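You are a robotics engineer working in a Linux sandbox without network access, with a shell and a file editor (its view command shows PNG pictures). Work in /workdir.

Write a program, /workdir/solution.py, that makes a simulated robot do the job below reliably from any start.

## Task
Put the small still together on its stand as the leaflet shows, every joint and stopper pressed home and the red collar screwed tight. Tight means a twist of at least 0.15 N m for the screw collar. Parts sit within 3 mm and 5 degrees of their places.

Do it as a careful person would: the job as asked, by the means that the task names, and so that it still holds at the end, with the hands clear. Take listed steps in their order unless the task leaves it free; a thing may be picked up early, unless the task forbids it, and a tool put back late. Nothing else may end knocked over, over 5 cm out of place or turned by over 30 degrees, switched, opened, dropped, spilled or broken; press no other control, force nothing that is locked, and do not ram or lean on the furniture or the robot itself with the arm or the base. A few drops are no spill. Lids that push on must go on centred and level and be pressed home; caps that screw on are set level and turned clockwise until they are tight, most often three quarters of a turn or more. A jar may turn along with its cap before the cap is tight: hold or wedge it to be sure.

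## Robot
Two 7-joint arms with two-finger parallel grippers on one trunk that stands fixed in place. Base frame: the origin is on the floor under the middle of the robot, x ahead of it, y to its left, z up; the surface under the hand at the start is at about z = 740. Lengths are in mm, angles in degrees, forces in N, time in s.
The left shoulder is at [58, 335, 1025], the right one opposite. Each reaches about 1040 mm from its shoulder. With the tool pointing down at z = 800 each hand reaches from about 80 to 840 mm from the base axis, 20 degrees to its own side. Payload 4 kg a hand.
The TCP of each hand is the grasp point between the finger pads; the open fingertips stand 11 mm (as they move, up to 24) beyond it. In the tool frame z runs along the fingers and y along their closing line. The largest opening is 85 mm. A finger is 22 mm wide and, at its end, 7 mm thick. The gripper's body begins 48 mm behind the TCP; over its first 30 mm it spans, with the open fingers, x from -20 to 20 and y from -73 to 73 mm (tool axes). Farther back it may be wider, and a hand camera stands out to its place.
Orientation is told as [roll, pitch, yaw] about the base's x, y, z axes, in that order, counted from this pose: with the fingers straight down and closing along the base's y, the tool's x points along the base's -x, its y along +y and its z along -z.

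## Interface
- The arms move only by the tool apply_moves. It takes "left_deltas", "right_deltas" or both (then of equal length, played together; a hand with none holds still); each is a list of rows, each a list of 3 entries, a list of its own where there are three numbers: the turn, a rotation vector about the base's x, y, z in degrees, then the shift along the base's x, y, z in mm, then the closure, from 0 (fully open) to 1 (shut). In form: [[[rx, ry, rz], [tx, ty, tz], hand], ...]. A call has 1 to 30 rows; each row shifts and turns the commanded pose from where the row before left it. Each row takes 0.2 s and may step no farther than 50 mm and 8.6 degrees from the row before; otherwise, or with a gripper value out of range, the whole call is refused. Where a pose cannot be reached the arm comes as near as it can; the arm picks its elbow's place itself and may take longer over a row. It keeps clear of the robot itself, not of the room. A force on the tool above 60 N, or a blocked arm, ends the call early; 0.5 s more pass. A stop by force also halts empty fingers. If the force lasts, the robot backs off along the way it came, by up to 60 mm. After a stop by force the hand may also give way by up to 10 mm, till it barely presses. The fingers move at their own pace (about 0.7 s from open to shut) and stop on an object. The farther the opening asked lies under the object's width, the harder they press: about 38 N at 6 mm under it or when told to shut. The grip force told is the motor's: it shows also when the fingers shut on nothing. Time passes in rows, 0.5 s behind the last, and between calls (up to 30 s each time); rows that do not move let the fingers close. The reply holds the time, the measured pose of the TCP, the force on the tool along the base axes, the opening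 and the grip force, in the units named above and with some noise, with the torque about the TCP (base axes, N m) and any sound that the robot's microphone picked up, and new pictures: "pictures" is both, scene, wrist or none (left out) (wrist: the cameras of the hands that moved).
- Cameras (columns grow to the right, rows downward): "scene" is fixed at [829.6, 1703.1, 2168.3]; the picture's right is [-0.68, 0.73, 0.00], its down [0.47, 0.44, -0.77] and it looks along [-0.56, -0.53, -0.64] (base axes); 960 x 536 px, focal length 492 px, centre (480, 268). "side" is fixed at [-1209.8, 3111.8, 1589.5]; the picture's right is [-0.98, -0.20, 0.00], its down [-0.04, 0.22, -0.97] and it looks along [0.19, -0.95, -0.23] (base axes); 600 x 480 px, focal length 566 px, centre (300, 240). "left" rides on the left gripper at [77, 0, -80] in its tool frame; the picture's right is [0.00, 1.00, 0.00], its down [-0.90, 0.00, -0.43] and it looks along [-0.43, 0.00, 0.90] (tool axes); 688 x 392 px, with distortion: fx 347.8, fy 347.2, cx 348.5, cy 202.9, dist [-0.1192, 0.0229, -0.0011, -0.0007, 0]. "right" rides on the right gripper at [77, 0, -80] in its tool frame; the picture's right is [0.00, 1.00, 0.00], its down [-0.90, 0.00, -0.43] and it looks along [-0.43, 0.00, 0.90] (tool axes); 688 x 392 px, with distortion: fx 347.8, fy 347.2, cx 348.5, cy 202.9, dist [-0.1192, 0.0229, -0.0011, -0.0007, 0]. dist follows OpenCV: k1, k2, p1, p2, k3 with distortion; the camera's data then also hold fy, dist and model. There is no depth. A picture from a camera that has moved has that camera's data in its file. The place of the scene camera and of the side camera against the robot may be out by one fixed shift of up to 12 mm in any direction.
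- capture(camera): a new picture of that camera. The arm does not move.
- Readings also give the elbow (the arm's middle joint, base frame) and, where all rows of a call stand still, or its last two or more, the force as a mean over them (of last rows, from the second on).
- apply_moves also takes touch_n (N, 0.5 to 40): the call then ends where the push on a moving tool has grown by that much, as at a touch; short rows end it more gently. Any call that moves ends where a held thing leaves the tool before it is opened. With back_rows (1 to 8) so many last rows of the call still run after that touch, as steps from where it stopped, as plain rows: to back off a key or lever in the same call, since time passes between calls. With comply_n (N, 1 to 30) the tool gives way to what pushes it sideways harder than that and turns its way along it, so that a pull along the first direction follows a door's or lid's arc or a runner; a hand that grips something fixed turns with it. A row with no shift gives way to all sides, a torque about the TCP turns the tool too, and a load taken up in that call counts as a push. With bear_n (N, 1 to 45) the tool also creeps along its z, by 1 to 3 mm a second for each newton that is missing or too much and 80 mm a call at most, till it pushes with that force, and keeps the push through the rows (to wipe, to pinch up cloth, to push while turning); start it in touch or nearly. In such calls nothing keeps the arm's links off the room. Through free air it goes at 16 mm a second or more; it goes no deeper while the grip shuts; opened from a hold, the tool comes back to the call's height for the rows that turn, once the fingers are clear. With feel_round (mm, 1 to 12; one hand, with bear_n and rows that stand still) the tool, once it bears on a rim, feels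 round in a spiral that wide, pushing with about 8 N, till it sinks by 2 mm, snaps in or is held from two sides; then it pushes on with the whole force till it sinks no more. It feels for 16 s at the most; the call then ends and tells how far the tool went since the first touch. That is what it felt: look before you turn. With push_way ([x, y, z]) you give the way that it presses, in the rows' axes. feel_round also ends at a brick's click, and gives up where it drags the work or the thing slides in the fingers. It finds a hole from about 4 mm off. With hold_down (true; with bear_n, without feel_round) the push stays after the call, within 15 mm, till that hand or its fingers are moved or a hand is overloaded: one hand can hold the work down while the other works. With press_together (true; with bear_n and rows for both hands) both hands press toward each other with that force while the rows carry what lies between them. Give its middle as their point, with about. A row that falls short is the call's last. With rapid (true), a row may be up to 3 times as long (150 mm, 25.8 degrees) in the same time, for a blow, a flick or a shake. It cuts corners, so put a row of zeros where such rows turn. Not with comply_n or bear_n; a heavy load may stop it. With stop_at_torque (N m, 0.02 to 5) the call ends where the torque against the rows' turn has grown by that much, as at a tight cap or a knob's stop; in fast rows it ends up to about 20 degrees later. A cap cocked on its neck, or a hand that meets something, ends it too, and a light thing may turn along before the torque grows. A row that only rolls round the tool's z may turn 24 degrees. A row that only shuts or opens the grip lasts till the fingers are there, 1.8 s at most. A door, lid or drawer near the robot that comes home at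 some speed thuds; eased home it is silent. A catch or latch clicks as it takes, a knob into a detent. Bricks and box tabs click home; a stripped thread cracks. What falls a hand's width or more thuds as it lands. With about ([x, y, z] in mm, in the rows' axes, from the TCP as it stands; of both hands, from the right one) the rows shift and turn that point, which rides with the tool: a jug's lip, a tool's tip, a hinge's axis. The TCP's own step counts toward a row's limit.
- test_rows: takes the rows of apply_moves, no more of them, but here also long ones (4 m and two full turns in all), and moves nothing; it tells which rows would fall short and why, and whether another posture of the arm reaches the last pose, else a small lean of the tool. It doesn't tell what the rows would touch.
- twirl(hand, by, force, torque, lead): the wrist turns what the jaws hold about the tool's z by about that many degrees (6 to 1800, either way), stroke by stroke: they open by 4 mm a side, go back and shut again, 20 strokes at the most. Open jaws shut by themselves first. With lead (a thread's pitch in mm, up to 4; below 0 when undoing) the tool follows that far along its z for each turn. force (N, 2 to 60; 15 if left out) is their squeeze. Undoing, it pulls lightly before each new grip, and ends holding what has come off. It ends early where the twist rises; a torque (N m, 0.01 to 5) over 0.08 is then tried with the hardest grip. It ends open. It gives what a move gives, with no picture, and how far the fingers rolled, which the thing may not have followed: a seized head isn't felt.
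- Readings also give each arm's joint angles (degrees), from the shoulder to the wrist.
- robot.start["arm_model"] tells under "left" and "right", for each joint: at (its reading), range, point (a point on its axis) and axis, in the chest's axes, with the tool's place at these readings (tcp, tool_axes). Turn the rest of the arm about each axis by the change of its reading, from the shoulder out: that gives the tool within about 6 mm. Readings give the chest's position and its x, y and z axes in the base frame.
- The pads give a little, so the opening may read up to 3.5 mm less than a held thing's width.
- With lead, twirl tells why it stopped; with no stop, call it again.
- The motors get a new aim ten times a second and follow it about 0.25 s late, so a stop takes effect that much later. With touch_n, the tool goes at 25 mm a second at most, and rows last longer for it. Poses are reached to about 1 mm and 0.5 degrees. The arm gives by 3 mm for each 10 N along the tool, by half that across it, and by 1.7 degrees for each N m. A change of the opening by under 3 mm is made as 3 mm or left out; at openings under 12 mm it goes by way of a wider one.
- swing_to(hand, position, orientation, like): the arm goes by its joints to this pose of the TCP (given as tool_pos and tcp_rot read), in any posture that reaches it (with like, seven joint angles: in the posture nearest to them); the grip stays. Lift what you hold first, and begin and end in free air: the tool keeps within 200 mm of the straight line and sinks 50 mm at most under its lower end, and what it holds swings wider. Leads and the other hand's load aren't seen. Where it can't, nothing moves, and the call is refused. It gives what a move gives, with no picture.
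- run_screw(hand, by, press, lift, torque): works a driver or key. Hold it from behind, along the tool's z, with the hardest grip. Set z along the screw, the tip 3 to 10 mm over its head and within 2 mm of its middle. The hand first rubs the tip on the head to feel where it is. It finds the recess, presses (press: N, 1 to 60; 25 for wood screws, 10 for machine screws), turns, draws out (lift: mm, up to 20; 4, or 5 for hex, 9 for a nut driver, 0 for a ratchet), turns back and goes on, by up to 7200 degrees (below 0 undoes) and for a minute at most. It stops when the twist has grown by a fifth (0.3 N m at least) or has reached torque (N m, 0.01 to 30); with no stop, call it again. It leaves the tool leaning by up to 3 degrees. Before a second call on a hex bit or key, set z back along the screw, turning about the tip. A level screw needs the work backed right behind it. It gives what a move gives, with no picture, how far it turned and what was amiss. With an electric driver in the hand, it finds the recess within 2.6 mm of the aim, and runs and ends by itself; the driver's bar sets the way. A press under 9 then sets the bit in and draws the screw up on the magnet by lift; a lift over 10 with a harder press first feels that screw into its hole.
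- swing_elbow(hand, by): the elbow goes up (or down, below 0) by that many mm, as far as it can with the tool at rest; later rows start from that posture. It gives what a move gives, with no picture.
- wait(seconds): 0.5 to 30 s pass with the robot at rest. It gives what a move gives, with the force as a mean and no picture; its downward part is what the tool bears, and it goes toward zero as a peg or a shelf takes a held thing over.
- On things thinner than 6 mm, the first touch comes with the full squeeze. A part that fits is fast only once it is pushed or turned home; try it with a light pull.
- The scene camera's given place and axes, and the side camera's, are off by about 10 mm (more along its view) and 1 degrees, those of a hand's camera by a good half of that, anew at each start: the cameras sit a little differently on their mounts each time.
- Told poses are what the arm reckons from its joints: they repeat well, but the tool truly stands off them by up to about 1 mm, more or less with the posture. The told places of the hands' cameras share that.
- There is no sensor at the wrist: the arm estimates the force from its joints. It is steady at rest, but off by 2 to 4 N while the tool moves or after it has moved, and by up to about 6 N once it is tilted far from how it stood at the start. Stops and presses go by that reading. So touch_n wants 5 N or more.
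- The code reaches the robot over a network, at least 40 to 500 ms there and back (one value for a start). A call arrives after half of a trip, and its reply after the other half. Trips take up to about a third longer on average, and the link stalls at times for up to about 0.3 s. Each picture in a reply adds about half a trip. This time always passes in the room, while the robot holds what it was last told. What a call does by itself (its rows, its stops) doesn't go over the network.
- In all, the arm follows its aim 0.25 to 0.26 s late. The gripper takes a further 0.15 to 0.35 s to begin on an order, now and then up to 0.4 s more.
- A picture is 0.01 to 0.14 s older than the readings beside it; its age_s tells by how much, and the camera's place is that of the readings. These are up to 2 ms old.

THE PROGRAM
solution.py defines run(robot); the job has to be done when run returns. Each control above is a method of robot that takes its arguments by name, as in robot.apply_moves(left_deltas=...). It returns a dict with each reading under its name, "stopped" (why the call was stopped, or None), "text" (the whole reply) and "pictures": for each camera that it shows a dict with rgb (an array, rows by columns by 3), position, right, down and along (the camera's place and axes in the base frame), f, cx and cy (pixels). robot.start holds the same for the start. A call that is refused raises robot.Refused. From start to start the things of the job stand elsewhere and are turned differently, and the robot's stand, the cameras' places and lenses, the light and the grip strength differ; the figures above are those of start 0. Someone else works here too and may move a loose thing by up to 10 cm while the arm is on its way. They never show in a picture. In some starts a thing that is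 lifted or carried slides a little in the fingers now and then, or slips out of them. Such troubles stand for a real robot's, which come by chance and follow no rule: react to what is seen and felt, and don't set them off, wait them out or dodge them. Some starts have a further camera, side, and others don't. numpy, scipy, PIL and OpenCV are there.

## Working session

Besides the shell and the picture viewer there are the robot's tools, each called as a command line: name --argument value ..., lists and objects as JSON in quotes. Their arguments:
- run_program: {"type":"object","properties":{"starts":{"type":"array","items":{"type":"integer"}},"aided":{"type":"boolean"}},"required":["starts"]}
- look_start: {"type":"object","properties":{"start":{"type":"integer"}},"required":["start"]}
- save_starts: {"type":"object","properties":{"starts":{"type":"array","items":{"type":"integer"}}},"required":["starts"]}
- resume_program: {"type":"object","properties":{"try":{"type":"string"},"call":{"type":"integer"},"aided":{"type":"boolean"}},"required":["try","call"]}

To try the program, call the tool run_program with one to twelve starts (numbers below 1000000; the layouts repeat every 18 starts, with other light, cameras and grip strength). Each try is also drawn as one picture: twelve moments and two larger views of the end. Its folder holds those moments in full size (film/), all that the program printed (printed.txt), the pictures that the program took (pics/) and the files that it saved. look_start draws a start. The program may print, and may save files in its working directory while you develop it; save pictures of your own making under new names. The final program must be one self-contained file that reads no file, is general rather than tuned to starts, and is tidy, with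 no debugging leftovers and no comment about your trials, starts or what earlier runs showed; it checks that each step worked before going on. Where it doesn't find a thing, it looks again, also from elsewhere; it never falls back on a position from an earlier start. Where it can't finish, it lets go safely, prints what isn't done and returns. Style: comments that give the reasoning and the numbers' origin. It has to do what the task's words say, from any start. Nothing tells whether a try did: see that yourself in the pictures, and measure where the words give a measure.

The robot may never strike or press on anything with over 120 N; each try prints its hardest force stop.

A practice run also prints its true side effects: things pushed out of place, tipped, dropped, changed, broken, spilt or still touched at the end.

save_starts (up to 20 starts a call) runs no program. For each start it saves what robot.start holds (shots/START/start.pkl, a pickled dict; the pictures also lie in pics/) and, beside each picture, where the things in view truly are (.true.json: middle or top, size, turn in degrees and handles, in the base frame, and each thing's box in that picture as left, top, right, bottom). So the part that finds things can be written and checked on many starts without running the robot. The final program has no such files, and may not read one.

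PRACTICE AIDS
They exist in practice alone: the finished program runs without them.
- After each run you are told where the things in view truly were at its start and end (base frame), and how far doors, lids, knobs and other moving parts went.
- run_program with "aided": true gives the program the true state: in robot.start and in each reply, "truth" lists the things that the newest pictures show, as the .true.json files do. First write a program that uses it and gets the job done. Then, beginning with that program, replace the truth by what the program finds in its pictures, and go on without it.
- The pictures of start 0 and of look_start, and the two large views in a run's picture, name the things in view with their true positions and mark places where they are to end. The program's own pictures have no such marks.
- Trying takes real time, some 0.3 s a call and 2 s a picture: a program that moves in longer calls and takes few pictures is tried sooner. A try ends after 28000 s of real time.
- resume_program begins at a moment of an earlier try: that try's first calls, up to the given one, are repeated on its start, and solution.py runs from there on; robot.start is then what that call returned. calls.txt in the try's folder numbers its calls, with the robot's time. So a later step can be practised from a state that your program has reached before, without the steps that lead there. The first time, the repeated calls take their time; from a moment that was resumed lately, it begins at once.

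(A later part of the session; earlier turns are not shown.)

```bash
cd /workdir && cat src/h_bench.py
```

```text
# ---------------------------------------------------------------- knowing what is where

AT_REST = doubt(3, 10, 10, 1.5)  # a part that rests as it usually does
ASKEW = doubt(10, 10, 10, 6)  # one that leans on something or lies on top of it
UNMOVED = doubt(0.5, 1, 0.5, 0.5)
MAST = Solids.box((-160, -110, 0), (60, 110, 1700))


def room_round(stand):
    """The bench with the walls ahead and on the right and the next table on the left. The stand is bolted
    to the bench's middle; these distances from it are measured."""
    boxes = [((-800, -612, -700), (447, 602, 0)), ((-900, -900, -700), (700, -612, 1500)),
             ((447, -900, -700), (700, 900, 1500)), ((-900, 602, -700), (700, 1200, 60))]
    return Solids.union([*(Solids.box(stand + low, stand + high) for low, high in boxes), MAST])


def at_rest(name, T, table):
    """The usual rest that T is near to, at T's place and heading; or T itself if there is none."""
    middle = PARTS[name].middle
    for rest in usual_rests(name, table):
        if name not in BRANCHED:
            # A round part is rolled about its axis till the same side is up.
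            rest = rest @ spin(heading(rest[2, :3]) - heading(T[2, :3]))
        off = angle_between(rest[2, :3], T[2, :3])
        if off < 4.5 and abs((carry(T, [middle]) - carry(rest, [middle]))[0, 2]) < 2.5:
            R = turn(off * unit(np.cross(T[:3, :3] @ rest[2, :3], Z))) @ T[:3, :3]
            return pose(R, np.append(carry(T, [middle])[0, :2], carry(rest, [middle])[0, 2]) - R @ middle)
    return T


class Bench:
    """The two arms and what they know of the things before them."""

    def __init__(self, robot):
        self.arms = [Arm(robot, side) for side in SIDES]
        self.arms[0].other, self.arms[1].other = self.arms[::-1]
        self.places, self.fitted = {}, []
        # Till the stand is found, all that the parts, the leaflet or the wall might take up is avoided.
        self.room = Solids.union([Solids.box((200, -700, 0), (1100, 700, TABLE + 160)), MAST,
                                  Solids.box((880, -330, 0), (1100, 330, TABLE + 270)),
                                  Solids.box((-300, -900, 0), (1100, -490, 2000))])

    @property
    def table(self):
        return self.places["stand"][2, 3]

    def loose(self):
        """The parts that are known to lie about."""
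        return [name for name in PARTS if name in self.places and name not in self.fitted]

    def missing(self):
        return PARTS.keys() - self.places.keys()

    def all_places(self):
        """The places of the things that stand and of those that are held."""
        return {**self.places, **{arm.holds: arm.T @ arm.grip for arm in self.arms if arm.holds}}

    def things(self, *without):
        return Solids.union(SHAPES[name].solids.at(T) for name, T in self.places.items() if name not in without)

    def world(self, arm, *without):
        """All that this arm has to keep clear of."""
        return Solids.union([self.room, self.things(*without), arm.other.solids(), arm.other.claim])

    def screens(self, *without):
        """What may hide a thing's edges; a little smaller than it is, so that what rests on it shows."""
        things = Solids.union(SHAPES[name].opaque.at(T) for name, T in self.all_places().items() if name not in without)
        return Solids(things.T, things.half - 1.5, things.round)

    def view(self, arm):
        view, other = arm.view(), arm.other
        view.other_arm = other.solids(other.holds)
        return view

    def go(self, arm, way, make_room=True):
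        """Brings an arm to the first of these poses, in a posture from which it can go through them all,
        and has the other arm make room for that."""
        way, other = np.reshape(way, (-1, 4, 4)), arm.other
        q, cost = arm.reach(way[None], Solids.union([self.room, self.things()]))
        if not np.isfinite(cost[0]):
            raise NoWay(f"the {arm.side} arm can't reach its place")
        arm.claim = arm.sweep(q[0], way[[0, len(way) // 2, -1]])
        if make_room:
            other.claim = Solids()
            if other.room(other.q, arm.claim) < 40:
                self.park(other)
        try:
            arm.travel(q[0], way[0], self.world(arm))
        except NoWay:
            if not make_room:
                raise
            self.park(other)
            arm.travel(q[0], way[0], self.world(arm))

    def park(self, arm):
        """Takes an arm out of the way, high up on its own side."""
        spots = np.array([(340, 370, 1100), (200, 440, 1130), (520, 430, 1200), (120, 470, 1300)]) * (1, arm.sign, 1)
        T = pose(turn(np.outer(np.arange(0, 360, 45.0), Z))[:, None] @ turn([[0, 0, 0], [0, -30, 0], [0, -20, 0], [0, -70, 0]]) @ TOOL_DOWN, spots)
        T, world = T.reshape(-1, 4, 4), Solids.union([self.room, self.things(), arm.other.solids()])
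        q, cost = arm.reach(T[:, None], world)
        cost += np.abs(q - arm.q).max(1) / 40 + np.arange(len(T)) % 4 / 2 + (40 - arm.room(q, world)) / 2
        cost += (40 - arm.room(q, arm.other.claim)) / 2
        if np.abs(q[np.argmin(cost)] - arm.q).max() > 10:
            arm.travel(q[np.argmin(cost)], T[np.argmin(cost)], world)

    def overlook(self, spots):
        """Pictures straight down on these spots from 410 mm, or from higher up where the still is in the way."""
        views = []
        for arm in self.arms:
            self.park(arm.other)
            for x, y in (spot for spot in spots if (spot[1] > 0) == (arm.sign > 0)):
                high = [pose(frame(-Z, -Y), (x, y, TABLE + up)) @ inverse(arm.eye.mount) for up in (410, 480, 550)]
                for T in (T for T in high if room_for(arm.balls(), T, self.world(arm)) > 15):
                    with contextlib.suppress(NoWay):
                        self.go(arm, T)
                        views.append(self.view(arm))
                        break
        return views

    def survey(self):
        """Pictures of the whole bench; each spot shows in two or more."""
        return self.overlook([(x, side * y) for side in (1, -1)
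                              for x, y in ((380, 130), (610, 130), (820, 150), (820, 370), (610, 370), (380, 370))])

    def volume(self, views, low=None, high=None):
        """Sorts the views' pixels by colour, leaving out those of the fixtures that have it themselves."""
        stand = self.places["stand"][:3, 3]
        for view in views:
            view.classify(Solids.box(stand + (-320, -603, -40), stand + (440, 600, -2)),
                          Solids.union([STAND.solids.at(self.places["stand"]), Solids.box(stand + (215, -215, 0), stand + (420, 215, 260))]))
            for name in FIXTURES.keys() & self.places.keys():
                own = {"stand": ("white", "black"), "leaflet": COLOURS}.get(name, ("brown",))
                view.unknown[view.cover(FIXTURES[name].solids.at(self.places[name]))] |= sum(1 << COLOURS.index(c) for c in own)
        return Volume(views, stand[:2] - (320, 605) if low is None else low, stand[:2] + (445, 605) if high is None else high)

    def get_to_know(self):
        """Finds out how the cameras sit and where the fixtures and the parts are."""
        fingers, self.places = [], {}
        for arm in self.arms:
            self.park(arm)
            arm.eye = Eye()
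            for gap in (OPEN, 50, 17, OPEN):
                arm.set_gap(gap)
                fingers.append(arm.view())
            if rough_mount(fingers[-4:]) < 0.3:
                raise Trouble(f"the {arm.side} camera doesn't show its fingers")
        calibrate(fingers, [])
        views = self.survey()
        for view in views:
            view.classify(Solids.box((330, -480, TABLE - 40), (980, 500, TABLE - 2)), Solids.box((760, -310, TABLE), (1100, 330, TABLE + 260)))
        volume = Volume(views, (300, -400), (760, 400))
        for name, shape in FIXTURES.items():
            found = search(shape, volume, [pose(p=(0, 0, TABLE + 4.5 * (name == "leaflet")))], doubt(0.02, 5, 10, 3),
                           yaws=np.arange(-20, 21, 2.0))
            if not found:
                raise Trouble(f"the {name} wasn't found")
            self.places[name] = found[0][1]
            volume = self.volume(views)
        self.places = dict(zip(FIXTURES, calibrate(fingers + views, [(FIXTURES[name], self.places[name]) for name in FIXTURES])))
        self.room = room_round(self.places["stand"][:3, 3])
        self.take_stock(views)

    def fits(self, name, views):
        """How well a part shows at its place, from 0 to 1. One that is there reaches 0.6 to 0.9."""
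        return self.measure(name, self.places[name], views, UNMOVED)[1] if name in self.places else 0.0

    def take_stock(self, views):
        """Goes through pictures of the whole bench for the parts that are missing or have moved."""
        for name in self.loose():
            if self.fits(name, views) < 0.45:
                del self.places[name]
        sought, volume = [name for name in PARTS if name in self.missing()], self.volume(views)
        self.find(sought, volume, usual_rests, AT_REST)
        for name in sorted(sought, key=lambda name: -self.fits(name, views)):
            # With the other parts known, the search isn't led astray by them.
            if self.fits(name, views) < 0.6:
                self.find([name], volume, usual_rests, AT_REST)
            if self.fits(name, views) < 0.35:
                self.find_askew(name, volume)
            if 0 < self.fits(name, views) < 0.6:
                self.inspect(name)

    def find(self, names, volume, rests, sure):
        """Looks for these parts anew, wherever no other thing is known to be."""
        for name in names:
            self.places.pop(name, None)
        taken = self.things("wide rack", "long rack")
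        candidates = [(score, name, T) for name in names
                      for score, T in search(PARTS[name], volume, rests(name, self.table), sure, self.screens(), taken)
                      if score > 0.15 and taken.distance(carry(T, PARTS[name].core)).min() > -2]
        for _, name, T in share_out(candidates) if candidates else ():
            self.places[name] = at_rest(name, T, self.table)

    def find_askew(self, name, volume):
        """Tries all odd rests of a part, and takes one that fits clearly better than the place it has."""
        T, score = self.places.get(name), self.fits(name, volume.views)
        self.find([name], volume, odd_rests, ASKEW)
        if T is not None and self.fits(name, volume.views) < score + 0.05:
            self.places[name] = T

    def inspect(self, name):
        """Looks closely for a part within 100 mm of where it was last seen."""
        middle = carry(self.places[name], [PARTS[name].middle])[0]
        arm = self.arms[int(middle[1] < 0)]
        self.park(arm.other)
        views = self.look(arm, middle + 100 * level(np.arange(0, 360, 90.0)), 3, name, lowest=50)
        volume = self.volume(views, middle[:2] - 190, middle[:2] + 190)
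        unmoved, score = self.measure(name, self.places[name], views, AT_REST)
        self.find([name], volume, usual_rests, AT_REST)
        if self.fits(name, views) < 0.55:
            self.find_askew(name, volume)
        if self.fits(name, views) < score - 0.1:
            self.places[name] = at_rest(name, unmoved, self.table)
        if self.fits(name, views) < 0.35:
            self.places.pop(name, None)

    def look(self, arm, points, count, *about, lowest=25):
        """Close pictures of these points on the things named in about, from well different sides."""
        points, views = np.asarray(points, float), []
        middle = (points.min(0) + points.max(0)) / 2
        size = np.linalg.norm(points - middle, axis=1).max()
        bearing, rise, far, roll = (a.ravel() for a in np.meshgrid(
            np.arange(0, 360, 15.0), (lowest, lowest + 15, lowest + 30), max(175, 2.3 * size) * np.array([1, 1.25, 1.55]), (0, 90, 180, 270.0)))
        out = np.cos(np.radians(rise))[:, None] * level(bearing) + np.sin(np.radians(rise))[:, None] * Z
        cameras = pose(frame(-out, np.cross(Z, out)), middle + far[:, None] * out) @ spin(roll)
        tools, world, arm.claim = cameras @ inverse(arm.eye.mount), self.world(arm), Solids()
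        # Rays go to a ring round each point; white behind a point makes frosted glass hard to see.
        ends = (points[:, None] + 9 * level(np.arange(0, 360, 60.0))).reshape(-1, 3)
        eyes = cameras[:, None, :3, 3]
        hidden = Solids.union([self.things(*about), arm.other.solids(*about)]).cross(ends + 12 * unit(eyes - ends), eyes)
        # The things in question hide each other too, where they stand far apart like the two towers.
        own = Solids.union(SHAPES[name].solids.at(T) for name, T in self.all_places().items() if name in about)
        hidden = (hidden | own.cross(ends + 70 * unit(eyes - ends), eyes, grow=4)).mean(1)
        white = Solids.union(FIXTURES[name].solids.at(self.places[name]) for name in ("stand", "leaflet"))
        cost = 8 * hidden + 3 * white.cross(ends, ends + 900 * unit(ends - eyes)).mean(1) + far / 60 + (rise - lowest) / 40
        # The hand stays off the table as far as it can, since a loose part may have been moved.
        room, height = room_for(arm.balls(), tools, world, 45), room_for(arm.balls(), tools, self.room, 100)
        cost += np.where(room > 22, arm.strain(tools) + (45 - room) / 20 + (100 - height) / 30, np.inf)
        while len(views) < count and np.isfinite(cost.min()):
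            near = np.linalg.norm(tools[:, :3, 3] - arm.T[:3, 3], axis=1) / 500
            best = np.argsort(cost + near)[:min(12, np.isfinite(cost).sum())]
            q, strain = arm.reach(tools[best, None], world)
            cost[best] += np.maximum(0, strain - arm.strain(tools[best]))
            k = np.argmin((cost + near)[best] + np.abs(q - arm.q).max(1) / 150)
            if cost[best[k]] < cost.min() + 1.5:
                with contextlib.suppress(NoWay):
                    arm.travel(q[k], tools[best[k]], Solids.union([self.room, self.things(), arm.other.solids()]))
                    views.append(self.view(arm))
                    # The next line of sight should cross this one at 60 to 120 degrees.
                    cost += np.maximum(0, np.abs(out @ out[best[k]]) - 0.5) * 14
                cost[best[k]] = np.inf
        return views

    def measure(self, name, T, views, sure, tries=np.eye(4)[None]):
        """The pose near T that fits the views best and how well it does, from 0 to 1. tries are other
        poses to start from, in the thing's own frame."""
        return best_fit(SHAPES[name], T, views, sure, self.screens(name), tries)
```

```bash
cd /workdir && sed -n 1,330p src/i_job.py
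```

```text
# ---------------------------------------------------------------- handling a part

STANDING = ("heating block", "cork mat", "flask", "cooling block", "receiver", "sleeve", "bridge", "stopper", "plug", "bush", "collar")
TOUCH = 6.0  # N; the force is reckoned from the joints, so a lighter touch can't be told


def upright(T):
    """The pose with the same origin and heading whose z is straight up."""
    return pose(frame(Z, T[:3, 0]), T[:3, 3])


class Handler(Bench):
    """Takes parts up, carries them and puts them down on the table."""

    def __init__(self, robot):
        super().__init__(robot)
        self.shunned = []  # tool poses from which a try has failed
        self.inspected = None  # the part that a close look has just found

    def planner(self, name, things=None, arms=None):
        return Planner(name, arms or self.arms, self.room, things or self.things(name), self.shunned)

    def free_spots(self, name):
        """Two places on either side where a part and a hand have most room, within easy reach."""
        grid = np.array([(x, y, self.table + 10) for x in range(340, 661, 20) for y in range(-480, 481, 20)])
        stand = self.places["stand"][:3, 3]
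        room = np.minimum(self.things(name).distance(grid), np.minimum(grid[:, 0] - stand[0] + 320, grid[:, 1] - stand[1] + 560))
        worth, spots = np.minimum(room, 150) - np.hypot(grid[:, 0] - 460, np.abs(grid[:, 1]) - 260) / 8, []
        for side in (1, -1, 1, -1):
            spots.append(grid[np.argmax(np.where(side * grid[:, 1] > 0, worth, -np.inf))] * (1, 1, 0))
            worth[np.linalg.norm(grid[:, :2] - spots[-1][:2], axis=1) < 120] = -1e3
        return np.array(spots)

    def table_places(self, name, T, count=1):
        """Sets of poses in which a part that is now at T can be left on the table, each with their costs:
        standing, and in so many of the ways of lying that are nearest to T."""
        rests, sets = usual_rests(name, self.table), []
        lying = sorted((rest for rest in rests[1:] if rest[2, 2] < 0.5), key=lambda rest: -rest[2, :3] @ T[2, :3])
        standing = [rests[name == "bridge"]] if name in STANDING else []
        for rest in standing + lying[:count]:
            turned = spin(np.arange(0, 360, 30.0)) @ shifted(rest, -carry(rest, [PARTS[name].middle])[0] * (1, 1, 0))
            places = shifted(turned[:, None], self.free_spots(name)).reshape(-1, 4, 4)
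            room = room_for(part_balls(name), places, self.things(name))
            if (room > 15).any():
                sets.append((places[room > 15], 0.5 * (rest[2, 2] > 0.5 and bool(lying)) + (40 - room[room > 15]) / 25))
        return sets

    def pick(self, name, move):
        """Takes the part, after making sure that it is still there, and lifts it."""
        arm, grasp, views = move.arm, move.grasp, []
        self.shunned.append(self.places[name] @ grasp.T)
        arm.set_gap(grasp.opening)
        self.go(arm, pick_way(self.places[name] @ grasp.T))
        start = arm.T
        try:
            for back in (14, 0):
                views.append(self.view(arm))
                T, score = self.measure(name, self.places[name], views, doubt(1, 4, 3, 1))
                say("  seen", score, carry(T, [PARTS[name].middle]) - carry(self.places[name], [PARTS[name].middle]), off(name, T))
                # Glass seen along its axis shows little; then the close look's place is kept.
                if score > 0.35:
                    self.places[name] = at_rest(name, T, self.table)
                elif score < 0.08 or back and self.inspected != name:
                    raise Trouble(f"the {name} isn't where it was")
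                # A tilted arm may feel a touch where there is none, so only the third one counts.
                T = self.places[name] @ grasp.T @ pose(p=-back * Z)
                if all(arm.move(T, step=5 if back else 2, touch=10) for _ in range(3)):
                    raise Trouble(f"the hand met something on its way to the {name}")
            arm.set_gap(max(0, grasp.width - SQUEEZE[name]))
            say("  grip", arm.gap, grasp.width, arm.force)
            if not -min(6, SQUEEZE[name] - 0.7) < arm.gap - grasp.width < 3:
                raise Trouble(f"the fingers didn't get hold of the {name}")
        except Trouble:
            arm.set_gap(grasp.opening)
            arm.move(start, step=8)
            self.inspect(name)
            self.inspected = name
            raise
        # The fingers push the part to the middle between them.
        grip = inverse(arm.T) @ self.places.pop(name)
        arm.holds, arm.grip, self.inspected = name, shifted(grip, -(grip @ grasp.T)[1, 3] * Y), None
        self.shunned.pop()
        arm.move(shifted(arm.T, BACK * Z), step=8)

    def in_hand(self, arm, own, views):
        """Measures how the part sits in the fingers, which it may have slid through, and tells whether it
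        was seen. The hand's own view helps to tell what has happened; the other hand's give the place."""
        name, grasp, T = arm.holds, inverse(arm.grip), arm.T @ arm.grip
        axes, roll = block_diag(arm.T[:3, :3], arm.T[:3, :3]), np.append(T[:3, 2], NONE) * np.radians(4) * (name in BRANCHED)

        def sure(*spread):
            spread = axes @ np.diag(np.append(np.radians(spread[:3]), spread[3:]) ** 2) @ axes.T
            return np.linalg.inv(spread + np.outer(roll, roll))
        rolls = spin(np.array([0, 5, -5.0] if name in ("adaptor", "condenser") else [0.0]))
        found, score = self.measure(name, T, [own, *views], sure(0.25, 0.4, 0.25, 2, 2, 2), rolls)
        # Between flat pads a part can turn about their closing line and slide along them, and little else.
        slides = [NONE, 7 * X, -7 * X, 7 * Z, -7 * Z] if score < 0.45 else [NONE]
        tries = np.array([grasp @ pose(turn(angle * Y), slide) @ arm.grip for angle in (0, 6, -6, 14, -14) for slide in slides])
        slid, slid_score = self.measure(name, T, [own, *views], sure(1, 5, 1, 4, 2, 4), (tries[:, None] @ rolls).reshape(-1, 4, 4))
        say("  held", score, twist(found, T, NONE) * np.repeat([57.3, 1], 3), slid_score, twist(slid, T, NONE) * np.repeat([57.3, 1], 3))
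        # A part with few edges in sight can seem to fit a little better when askew, so that has to be a good fit.
        if slid_score > score + 0.06 and (slid_score > 0.45 or score < 0.25):
            found, score = slid, slid_score
        refit = self.measure(name, found, views, sure(0.25, 0.4, 0.25, 2, 2, 2))
        found, score = refit if refit[1] > 0.25 else (found, score)
        say("  ->", score, off(name, found))
        if score > 0.25:
            arm.grip = inverse(arm.T) @ found
        return score > 0.25

    def bring(self, arm, goals, rise, first=None):
        """Carries the held part to rise above first, or else above the best of the goals that the hand
        can get to as it now holds it. Gives the pose taken."""
        held = Grasps(inverse(arm.grip)[None], np.array([arm.gap]), np.array([arm.gap + 6]), np.zeros(1))
        costs = self.planner(arm.holds, arms=[arm]).costs(held, goals)[0, 0]
        others = [goals[k] for k in np.argsort(costs)[:6] if np.isfinite(costs[k])]
        for goal in others if first is None else [first, *others]:
            with contextlib.suppress(NoWay):
                self.go(arm, place_way(goal @ held.T[0], rise))
                return goal
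        raise NoWay(f"the {arm.holds} can't be brought to its place")

    def lower(self, arm, T, lowest=-3.0, step=1.0):
        """Goes down till it touches or is lowest above T; gives how far above T it then is."""
        arm.move(shifted(T, lowest * Z), step, TOUCH)
        say("  low", arm.T[2, 3] - T[2, 3], arm.force)
        return arm.T[2, 3] - T[2, 3]

    def release(self, arm, opening):
        """Opens the fingers and draws them back. What load was left on them makes the arm spring as they
        open, which is taken back first."""
        T = arm.T
        arm.set_gap(opening)
        if np.linalg.norm(arm.T[:3, 3] - T[:3, 3]) > 0.7:
            arm.move(T)
        arm.back_off(self.world(arm))

    def let_go(self, arm, opening):
        self.places[arm.holds], arm.holds = arm.T @ arm.grip, None
        self.release(arm, opening)

    def put_down(self, arm, move=None):
        """Leaves the held part on the table, at the move's goal if there is one."""
        name, sets = arm.holds, self.table_places(arm.holds, arm.T @ arm.grip, 4)
        try:
            goal = self.bring(arm, np.concatenate([np.zeros((0, 4, 4)), *(places for places, _ in sets)]), HOVER + 10, move and move.goal)
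        except NoWay:
            # Then it is set down as it hangs under the hand, and may topple.
            down = pose(turn(np.outer(np.arange(0, 360, 45.0), Z))[:, None] @ TOOL_DOWN, self.free_spots(name))
            reach = (arm.balls()[:, 2] + arm.balls()[:, 3]).max()
            goal = self.bring(arm, shifted(down.reshape(-1, 4, 4), (self.table + reach + 2) * Z) @ arm.grip, HOVER + 10)
        self.in_hand(arm, self.view(arm), self.look(arm.other, carry(arm.T @ arm.grip, PARTS[name].marks), 2, name))
        T = goal @ inverse(arm.grip)
        arm.settle(shifted(T, 15 * Z))
        self.lower(arm, T)
        self.let_go(arm, move.grasp.opening if move else arm.gap + 10)
        self.places[name] = goal

    def way_aside(self, name, things=None):
        """The cheapest Move that takes a part to a free place on the table, or None."""
        planner, best = self.planner(name, things), None
        for places, cost in self.table_places(name, self.places[name]):
            best = planner.move(self.places[name], places, HOVER, cost, best.cost if best else 16.0) or best
        return best

    def set_aside(self, names):
        """Moves the first of these parts that can be moved, and tells whether there was one."""
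        for name in names:
            if move := self.way_aside(name):
                say("aside", name, move.arm.side, move.cost, move.goal[:3, 3])
                self.pick(name, move)
                self.put_down(move.arm, move)
                return True
        return False

    def near(self, name, poses, within):
        """The other loose parts that come so near to this one at any of the poses, the nearest first."""
        room = {other: room_for(part_balls(name), poses, PARTS[other].solids.at(self.places[other]), 200).min()
                for other in self.loose() if other != name}
        return sorted((other for other in room if room[other] < within), key=room.get)


# ---------------------------------------------------------------- building the still

IN_STILL = doubt(0.2, 1, 2, 1.5)  # a part that stands in the still, as the other hand's camera sees it
TOWER = ("receiver", "adaptor", "condenser", "drying tube")  # joined to each other, but loose in their block
ASIDES = np.array([NONE, *(1.3 * level(np.arange(0, 360, 90.0)))])  # a cone finds its socket from 1.5 mm off
TIGHT = 0.3  # N m; twice what the task asks, since the torque is only reckoned from the joints
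PITCH = 2.4  # the collar sinks by 7.5 mm in a little over three turns


class Job(Handler):
    """Fits the parts in the leaflet's order. A part is fitted once it has been let go of in its place, and
    home once that has been heard, felt or seen."""

    def __init__(self, robot):
        super().__init__(robot)
        self.unfound, self.home, self.placer = set(), set(), self.arms[0]  # placer: the arm last at the still
        self.screwed = 0.0  # how far the collar has been turned

    def seat(self, step):
        """The part's pose in the finished still."""
        base = self.places["stand"] if step.base == "stand" else self.seat(next(s for s in STEPS if s.name == step.base))
        return pose(turn((step.yaw or 0) * Z), carry(base, [step.seat])[0])

    def goals(self, step):
        """The poses in which the fingers may let go of the part, and their costs. The adaptor may go in any
        way round, since the receiver can be turned with it afterwards."""
        angles = np.arange(0, 360 if step.yaw is None or step.name == "adaptor" else 1, 15.0)
        return shifted(self.seat(step), step.short * Z) @ spin(angles), (step.name == "adaptor") * np.sqrt(np.abs(wrap(angles)) / 45)

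    def cornered(self):
        """The loose parts near the stand that a hand could hardly get at once the still has grown."""
        places, names = dict(self.places), []
        for step in STEPS:
            if step.name in self.loose():
                things = Solids.union(SHAPES[name].solids.at(T) for name, T in places.items() if name != step.name)
                off_stand = carry(inverse(places["stand"]) @ places[step.name], PARTS[step.name].marks)
                if np.abs(off_stand[:, 1]).min() < 240 and off_stand[:, 0].max() > -150:
                    later, now = self.way_aside(step.name, things), self.way_aside(step.name)
                    say("  cornered?", step.name, now and now.cost, later and later.cost)
                    if now and (not later or later.cost > max(6, now.cost + 2.5)):
                        names.append(step.name)
            places[step.name] = self.seat(step)
        return names

    def plan(self, step):
        """The next Move for this step, or None, and whether it brings the part to its seat. Where no one
        grasp serves well at both ends, the part stops over on the table."""
        name, rise = step.name, step.depth - step.short + HOVER
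        planner, T, (goals, dislike) = self.planner(name), self.places[name], self.goals(step)
        best = direct = planner.move(T, goals, rise, dislike)
        if not direct or direct.cost > 6:
            for places, cost in self.table_places(name, T):
                best = planner.by_way_of(T, places, cost + 2.5, goals, rise, best.cost if best else 25.0) or best
        return best, best is direct

    def pieces(self, names, T):
        """The rods of these parts, in the frame T."""
        return [replace(r, **dict(zip("ab", carry(inverse(T) @ self.places[name], [r.a, r.b])))) for name in names for r in PARTS[name].rods]

    def tower_foot(self):
        """The frame of the cold tower: the middle of its foot, with x toward the side arm."""
        return pose(self.places["adaptor"][:3, :3], self.places["receiver"][:3, 3])

    def move_tower(self, foot):
        change = foot @ inverse(self.tower_foot())
        self.places.update({name: change @ self.places[name] for name in TOWER if name in self.fitted})

    def sight_tower(self, views):
        """Measures how the cold tower is turned and how it leans; its block leaves it 5 degrees for that."""
        names, foot = [name for name in TOWER if name in self.fitted], self.tower_foot()
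        tries = pose(turn(list(itertools.product((0, 2, -2), (0, 2, -2, 4), (0, 6, -6)))))
        found, score = best_fit(Shape(self.pieces(names, foot)), foot, views, doubt(1.5, 4, 2, 1.5), self.screens(*names), tries)
        if score > 0.3:
            self.move_tower(found)
        say("  tower", score, heading(found[:3, 0]), angle_between(found[:3, 2], Z), off(names[-1], self.places[names[-1]]))
        return score > 0.3

    def mouth(self, base, point, views):
        """Where the views show this point of the base, or None. All joined pieces right under it count,
        since the mouth itself may be clear glass."""
        shape, T, names = SHAPES[base], self.places[base], [base]
        if base not in PLAY:
            T, point = T @ pose(p=point), NONE
            under = {name: [r for r in self.pieces([name], T) if np.abs([r.a[:2], r.b[:2]]).max() < 5 and r.b[2] > -80]
                     for name in self.fitted if name not in PLAY}
            shape, names = Shape(sum(under.values(), [])), [name for name in under if under[name]]
        found, score = best_fit(shape, T, views, doubt(0.02, 0.2, 2, 1) if base == "stand" else IN_STILL, self.screens(*names), pose(p=3 * ASIDES))
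        say("  mouth", score, (carry(found, [point]) - carry(T, [point]))[0])
        return carry(found, [point])[0] if score > 0.3 else None

    def line_up(self, arm, step, goal):
        """Has the other hand's camera look at the held part and the mouths under it from two sides, so that
        its own errors are the same for both. Gives the tool's pose with the part on its seat, and the base's mouth."""
        name, views, own = step.name, [], self.view(arm)
        mouths, anchor = [(step.base, step.seat + step.depth * Z)], step.depth * Z
        if name == "bridge":
            mouths, anchor = [*mouths, ("column", PARTS["column"].marks[-1])], anchor + HOT_TIP
        for lowest in (25, 15):
            points = [carry(self.places[base], [point])[0] - 15 * Z for base, point in mouths]
            views += self.look(arm.other, [*points, *carry(arm.T @ arm.grip, PARTS[name].marks)], 2, name, *dict(mouths), lowest=lowest)
            if name == "bridge":
                self.sight_tower(views)
            found = [self.mouth(base, point, views) for base, point in mouths]
            if self.in_hand(arm, own, views) and all(point is not None for point in found):
                R = (goal if name in BRANCHED else upright(arm.T @ arm.grip))[:3, :3]
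                return pose(R, found[-1] - R @ anchor) @ inverse(arm.grip), found[0]
        raise Trouble(f"the {name} and its seat can't be made out")

    def hook(self, arm, seated, mouth):
        """The drying tube makes the cold tower lean. So the bridge is tipped by 6 degrees, which lets its cold
        cone go 8 mm into that tower while the hot one stays 4.5 mm over the column, and draws the tower
        upright. Gives the tool's pose for that, or None if the cone didn't go in."""
        bridge = seated @ arm.grip
        R = turn(-6 * bridge[:3, 1]) @ bridge[:3, :3]
        for aside in ASIDES:
            T = pose(R, mouth + aside - 8 * Z) @ inverse(arm.grip)
            arm.settle(shifted(T, 12 * Z))
            if self.lower(arm, T, 0) < 2.5:
                return pose(R, carry(bridge, [HOT_TIP])[0] + (21 + 4.5) * Z - R @ HOT_TIP) @ inverse(arm.grip)
            arm.move(shifted(T, 12 * Z), step=2)
        return None

    def enter(self, arm, step, seated, start):
        """Lowers the held part from start and presses it home, if it is a joint. Tells whether it is in;
        where it has landed on the rim, it goes back."""
        snaps = arm.snaps
        arm.settle(start)
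        # The bridge's cones have to go halfway in without a touch; else one of them is beside its socket.
        if step.name != "bridge" or self.lower(arm, seated, 12) < 13.2:
            left = self.lower(arm, seated, step.short - 3, 1 if step.depth < 50 else 2)
            if step.press and left < step.depth - 1.7 and arm.snaps == snaps:
                arm.press(step.press, max(left, 1) + 3)
                left = arm.T[2, 3] - seated[2, 3]
            if arm.snaps > snaps:
                self.home.add(step.name)
            if step.name in self.home or left < step.depth * (0.25 if step.name == "bridge" else 0.5 if step.press or step.depth < 16 else 0.75):
                return True
        arm.move(start, step=2)
        return False

    def insert(self, arm, step, move):
        """Puts the held part on its seat. Where it lands on the rim instead, it tries the spots round about
        and then looks again."""
        name, rise = step.name, step.depth - step.short + HOVER
        goal = self.bring(arm, self.goals(step)[0], rise, move.goal)
        for _ in range(3):
```

```bash
cd /workdir && sed -n 330,640p src/i_job.py
```

```text
        for _ in range(3):
            seated, mouth = self.line_up(arm, step, goal)
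            hover = shifted(seated, (step.depth + HOVER) * Z)
            try:
                arm.settle(shifted(seated, np.clip(arm.T[2, 3] - seated[2, 3], step.depth + 4, step.depth + HOVER) * Z))
                start = self.hook(arm, seated, mouth) if name == "bridge" else shifted(seated, (step.depth + 4) * Z)
                if start is not None and any(self.enter(arm, step, shifted(seated, aside), shifted(start, aside)) for aside in ASIDES):
                    break
            except Trouble:
                arm.move(shifted(arm.T, max(0, hover[2, 3] - arm.T[2, 3]) * Z), step=5)
                raise
            arm.move(shifted(arm.T, (hover[2, 3] - arm.T[2, 3]) * Z), step=5)
        else:
            self.shunned.append(seated)
            raise Trouble(f"the {name} doesn't go onto its seat")
        self.fitted.append(name)
        self.let_go(arm, move.grasp.opening)
        self.places[name] = pose(upright(self.places[name])[:3, :3], self.seat(step)[:3, 3])
        if name == "bridge":
            self.move_tower(upright(self.tower_foot()))
        self.placer = arm

    def over(self, point, gap, opening, tilts, angle=0.0, shun_right=0.0):
        """Brings a hand over that point of the still, with room to turn by angle about it. Gives its arm,
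        and the tool's pose with the middle between the fingertips at the point."""
        R = (turn(np.outer(np.arange(0, 360, 15.0), Z))[:, None] @ turn(np.outer(tilts, Y)) @ TOOL_DOWN).reshape(-1, 3, 3)
        T, arms = pose(R, point - fingertip(gap) * R[:, :, 2]), self.arms
        turns = pose(p=point) @ spin(np.linspace(0, angle, 1 + int(np.ceil(abs(angle) / 15)))) @ pose(p=-point)
        # The top of the still is near the end of an upright hand's reach; there the way down has to be short.
        T, rise = np.tile(T, (2, 1, 1)), np.repeat([28, 10], len(T))
        ways = np.concatenate([shifted(T[:, None], np.multiply.outer(np.outer(rise, (1, 0.4)), Z)), turns @ T[:, None]], 1)
        # What the hand holds turns with it, so on that way only the column can be in its way.
        room = np.minimum(room_for(hand_balls(opening), ways[:, :3], self.things(), 20).min(1) + 3,
                          room_for(hand_balls(opening), ways[:, 2:], PARTS["column"].solids.at(self.places["column"]), 20).min(1))
        cost = np.where(room > 1, (20 - room) / 8 + 20 * tilt_cost(T[:, 2, 2]) + 2 * (rise < 28), np.inf)
        found = [arm.reach(ways, Solids.union([self.room, self.things()])) for arm in arms]
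        costs = np.array([cost + strain + np.abs(q - arm.q).max(1) / 100 + shun_right * (arm.sign < 0) for arm, (q, strain) in zip(arms, found)])
        a, k = np.unravel_index(np.argmin(costs), costs.shape)
        say("  over", arms[a].side, costs[a, k], angle_between(T[k, :3, 2], -Z), room[k])
        if not np.isfinite(costs[a, k]):
            raise NoWay("no hand can get over that part of the still")
        arms[a].set_gap(opening)
        self.go(arms[a], ways[k])
        return arms[a], T[k]

    def face_tower(self):
        """Turns the cold tower by its top socket toward where the side arm points away from the hot one.
        Tells whether it was seen to stand so already."""
        names, foot = [name for name in TOWER if name in self.fitted], self.tower_foot()
        top = PARTS[names[:3][-1]].rods[2].b
        points = np.concatenate([carry(self.places[name], PARTS[name].marks) for name in names[1:]])
        if not self.sight_tower(self.look(self.placer.other, points, 2, *names)):
            raise Trouble("the cold tower can't be made out")
        angle = wrap(-90 - heading(self.tower_foot()[:3, 0]))
        if abs(angle) < 2.5:
            return True
        leaning = carry(self.places[names[:3][-1]], [top])[0]
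        point = np.append(foot[:2, 3], leaning[2] - 14)
        opening = 38 + 2 * np.linalg.norm(leaning[:2] - point[:2])
        arm, T = self.over(point, 24.6, opening, (0,), angle)
        arm.settle(T)
        arm.set_gap(10)
        for share in (0.5, 1):
            arm.move(T @ spin(-share * angle), step=9)
        self.move_tower(self.tower_foot() @ spin(angle))
        self.release(arm, opening)
        self.placer = arm
        return False

    def locate(self, step):
        """Looks for a fitted part on its seat, on the way down to it or cocked in its mouth. Gives its pose, or None."""
        name, T, shape = step.name, self.places[step.name], PARTS[step.name]
        high, sure = pose(p=np.outer(np.arange(0, min(step.depth, 30) + 1, 5.0), Z)), doubt(1.5, 3, 2, 2)
        found, score = self.measure(name, T, [self.view(self.placer)], sure, high)
        say("  after", score, found[:3, 3] - T[:3, 3], angle_between(found[:3, 2], Z), off(name, found))
        # From above, a height is hard to tell, and a cocked bush looks much like a level one.
        if score < 0.45 or found[2, 3] - T[2, 3] > 4 or name == "bush":
            views = self.look(self.placer.other, carry(T, shape.marks), 3, name, step.base)
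            aside = self.measure(name, T, views, sure, high)
            # From one of these tilts to the next, the part's corners move by 3 mm, which the fit can bridge.
            tilts = np.degrees(np.arange(3.0, 10, 3) / np.linalg.norm(shape.hull - shape.middle, axis=1).max())
            R = turn(np.multiply.outer(tilts, level(np.arange(0, 360, 45.0)))).reshape(-1, 3, 3)
            cocked = self.measure(name, T, views, ASKEW, pose(R, 5.5 * Z - 3 * R[:, :, 2]))
            say("  after", aside[1], aside[0][:3, 3] - T[:3, 3], angle_between(aside[0][:3, 2], Z), off(name, aside[0]), cocked[1], angle_between(cocked[0][:3, 2], Z), off(name, cocked[0]))
            aside = cocked if cocked[1] > aside[1] + 0.1 else aside
            found, score = aside if aside[1] > 0.3 else (found, score)
        return found if score > 0.3 else None

    def lost(self, name, T=None):
        """Counts a part that isn't on its seat as loose again, at T if that is known, and gives the Trouble that says so."""
        self.fitted.remove(name)
        if T is None:
            self.inspect(name)
        else:
            self.places[name] = T
        self.inspected = name
        return Trouble(f"the {name} didn't stay in its place")

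    def press_on(self, step, T, force, x=0.0):
        """Presses with the fingertips on the top of the leg at x of the part, which is at T or lower. Gives how
        far above its seat they then felt it to be."""
        top = max((r for r in PARTS[step.name].rods if r.a[0] == r.b[0] == x), key=lambda r: r.b[2])
        gap, point = max(0, 2 * top.rb - 13), carry(T, [top.b])[0]  # the 7 mm thick fingers cover the rim on either side
        arm, tool = self.over(point, gap, gap, (0, 8, -8, 16, -16))
        high = point[2] - carry(self.places[step.name], [top.b])[0, 2]
        tool = shifted(tool, (min(top.rb, 11) * abs(tool[2, 0]) - high) * Z)
        arm.settle(shifted(tool, (high + 10) * Z))
        arm.press(force, max(self.lower(arm, tool, -8), 0) + 4)
        left, self.placer = arm.T[2, 3] - tool[2, 3], arm
        say("  pressed on", left)
        arm.back_off(self.world(arm))
        if left < -6.5:
            raise self.lost(step.name)
        return left

    def take_hold(self, names, arms, others=Solids()):
        """Grips the first of these fitted parts that one of the arms can get at, and gives that arm."""
        for name in names:
            T = self.places[name]
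            if move := self.planner(name, Solids.union([self.things(name), others]), arms).move(T, T[None], 0):
                break
        else:
            raise NoWay(f"the {names[0]} can't be held")
        arm, tool = move.arm, T @ move.grasp.T
        say("  holder", name, arm.side, move.cost, angle_between(tool[:3, 2], -Z), move.grasp.T[:3, 3], move.grasp.width, tool[:3, 1])
        arm.set_gap(move.grasp.opening)
        self.go(arm, pick_way(tool)[:5], make_room=arm.other in arms)
        if not all(arm.move(tool, step=3, touch=10) for _ in range(3)):
            arm.set_gap(max(0, move.grasp.width - SQUEEZE[name]))
        say("  grip", arm.gap, arm.force)
        if abs(arm.gap - move.grasp.width) > 4:
            self.release(arm, move.grasp.opening)
            raise Trouble(f"the fingers didn't get hold of the {name}")
        return arm

    def tighten(self, T):
        """One hand screws the collar at T down, while the other keeps the still from turning along, which would
        tip the cold tower over. Tells whether the collar took the torque twice."""
        point, stops = carry(T, [(0, 0, 4)])[0], 0
        # The bridge is free to be held only from the right.
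        arm, tool = self.over(point, 26, 46, (0,), shun_right=10)
        # The turning fingers sweep 60 mm round the point, and the camera 105 mm.
        arm.claim = Solids.union(Solids.cylinder(point + up * Z, point + 400 * Z, radius) for up, radius in ((-8, 60), (85, 105)))
        # The bridge gives a lever; the column is held by friction alone.
        holder = self.take_hold(("bridge", "column"), [arm.other], Solids.union([arm.solids(), arm.claim]))
        try:
            seen, score = self.measure("collar", T, [self.view(arm)], doubt(0.3, 1, 2, 0.3))
            say("  collar", score, seen[:3, 3] - T[:3, 3], off("collar", seen))
            x, y, top = tool[:3, 3] + (seen - T)[:3, 3] * (score > 0.3) * (1, 1, 0)
            for _ in range(8):
                # Each call leaves the tool a little askew.
                arm.settle(pose(frame(-Z, arm.T[:3, 0]), (x, y, np.clip(arm.T[2, 3], top - 7.5, top))))
                reply = arm.call("twirl", hand=arm.side, by=450, force=25, torque=TIGHT, lead=PITCH)
                arm.closure, self.screwed = 1 - arm.gap / OPEN, self.screwed + abs(reply["fingers rolled"])
                say("  twirl", arm.T[:3, 3] - (x, y, top), reply["fingers rolled"], reply["strokes"], reply["stopped"], arm.other.force)
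                stops = stops + 1 if "twist" in (reply["stopped"] or "") else 0
                if stops > 1 and abs(reply["fingers rolled"]) < 45:
                    return True
            return False
        finally:
            for hand in (arm, holder):
                self.release(hand, min(hand.gap + 10, OPEN))

    def secure(self, step):
        """Does the next thing that a fitted part needs, and tells whether it is all done."""
        name, snaps = step.name, self.placer.snaps
        if name not in self.home:
            T = self.locate(step)
            if (name in (*SQUAT, "gauze", "collar")) if T is None else angle_between(T[:3, 2], Z) > 15:
                raise self.lost(name, T)
            # Any other part that doesn't show is felt for.
            T = shifted(self.places[name], max(5, min(step.depth, 20)) * Z) if T is None else T
            left = T[2, 3] - self.places[name][2, 3]
            if name == "collar":
                # A collar that has jammed takes the torque as well; if that comes early, its height is felt.
                home = self.tighten(T) and (self.screwed > 1000 or self.press_on(step, self.places[name], 0) < 1.5)
            elif step.press:
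                self.press_on(step, T, 36, SPAN * (name == "bridge"))
                home = self.placer.snaps > snaps
            else:
                # A slight tilt of the small bush doesn't show, so it is always pressed level.
                home = left < 4 and name != "bush" or self.press_on(step, T, 15) < 2.5
            if not home:
                raise Trouble(f"the {name} isn't home")
            self.home.add(name)
        return name not in ("adaptor", "drying tube") or self.face_tower()

    def true_up(self):
        """Pressing the plug and the stopper home draws the whole still toward its cold side and turns the cold
        tower, each by up to 3 mm. Puts one of these right, and tells whether there was no need to."""
        steps = [step for step in STEPS if step.name in ("plug", "stopper", "collar")]
        seats = np.array([self.seat(step) for step in steps])
        views = self.look(self.placer.other, seats[:, :3, 3] + 15 * Z, 3, "plug", "stopper", "collar", "bridge", "drying tube", "thermometer")
        fits = [self.measure(step.name, T, views, IN_STILL, pose(p=3 * ASIDES)) for step, T in zip(steps, seats)]
        say("  still", *(x for step, (T, score), seat in zip(steps, fits, seats) for x in (score, T[:3, 3] - seat[:3, 3], off(step.name, T))))
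        if min(score for _, score in fits) < 0.3:
            raise Trouble("the finished still can't be made out")
        plug, stopper, collar = (T[:3, 3] for T, _ in fits)
        drawn, turned = (stopper + collar - seats[1:, :3, 3].sum(0))[1] / 2, wrap(heading(plug - stopper) + 90)
        axis = pose(p=stopper)
        if abs(drawn) > 1.4:
            names, error = ("bridge",), pose(p=drawn * Y)
        elif abs(turned) > 2:
            names, error = ("drying tube", "plug"), axis @ spin(turned) @ inverse(axis)
        else:
            return True
        say("  true up", drawn, turned)
        places = dict(self.places)
        self.places.update({name: error @ places[name] for name in names})
        try:
            self.placer = arm = self.take_hold(names, self.arms)
        finally:
            self.places = places
        arm.move(inverse(error) @ arm.T, step=1)
        self.release(arm, arm.gap + 10)
        return False

    def advance(self, step):
        """Does the next thing that brings this step's part nearer to its seat."""
        name = step.name
        for arm in self.arms:
            if arm.holds:
                self.put_down(arm)
        if name in self.missing() or self.missing() - self.unfound:
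            self.take_stock(self.survey())
            self.unfound = self.missing()
            if name in self.unfound:
                raise Trouble(f"the {name} wasn't found")
        lifted = shifted(self.places[name], np.outer(np.arange(6, BACK, 4), Z))
        falling = shifted(self.seat(step), np.outer(np.arange(0, step.depth + HOVER, 5), Z))
        if self.set_aside(self.near(name, falling, 6) + self.near(name, lifted, -1)):
            return
        move, final = self.plan(step)
        if not move:
            # In the open there are more ways to take it; else its neighbours have to make room.
            cramped = [name] * bool(room_for(part_balls(name), self.places[name], self.things(name), 90) < 80)
            if not self.set_aside(cramped + self.near(name, np.array([self.places[name], self.seat(step)]), 90)):
                raise Trouble(f"no way was found to take the {name}")
            return
        say(name, move.arm.side, final, move.cost, move.goal[:3, 3], heading(move.goal[:3, 0]), "tilts", angle_between((self.places[name] @ move.grasp.T)[:3, 2], -Z), angle_between((move.goal @ move.grasp.T)[:3, 2], -Z))
        self.pick(name, move)
        if final:
            self.insert(move.arm, step, move)
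        else:
            self.put_down(move.arm, move)

    def do(self, step):
        troubles = []
        for _ in range(12):
            try:
                if step.name not in self.fitted:
                    self.advance(step)
                elif self.secure(step):
                    return
            except Trouble as trouble:
                say("!!", trouble)
                troubles.append(trouble)
                if len(troubles) > 4:
                    break
        raise troubles[-1] if troubles else Trouble(f"the {step.name} couldn't be fitted")

    def finish(self):
        for _ in range(5):
            with contextlib.suppress(Trouble):
                if self.true_up():
                    return
        raise Trouble("the still wasn't seen to stand true")

    def prepare(self):
        """Takes stock, and moves the parts that would be walled in later."""
        for tries_left in (2, 1, 0):
            try:
                self.get_to_know()
                break
            except Trouble as trouble:
                say("!!", trouble)
                if not tries_left:
                    raise
        for name in self.cornered():
            with contextlib.suppress(Trouble):
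                if name in self.places and not any(arm.holds for arm in self.arms):
                    self.set_aside([name])

    def stand_back(self):
        """Puts down what a hand still holds and takes both hands away from the work."""
        for arm in self.arms:
            for _ in range(3):
                with contextlib.suppress(Trouble):
                    if arm.holds:
                        self.put_down(arm)
                    self.park(arm)
                    break


def run(robot):
    job = Job(robot)
    try:
        job.prepare()
        for step in STEPS:
            job.do(step)
        job.finish()
        print("The still is built.")
    except Trouble as trouble:
        print(f"Stopped, since {trouble}. Not done: {', '.join(step.name for step in STEPS if step.name not in job.home)}.")
    finally:
        job.stand_back()
```

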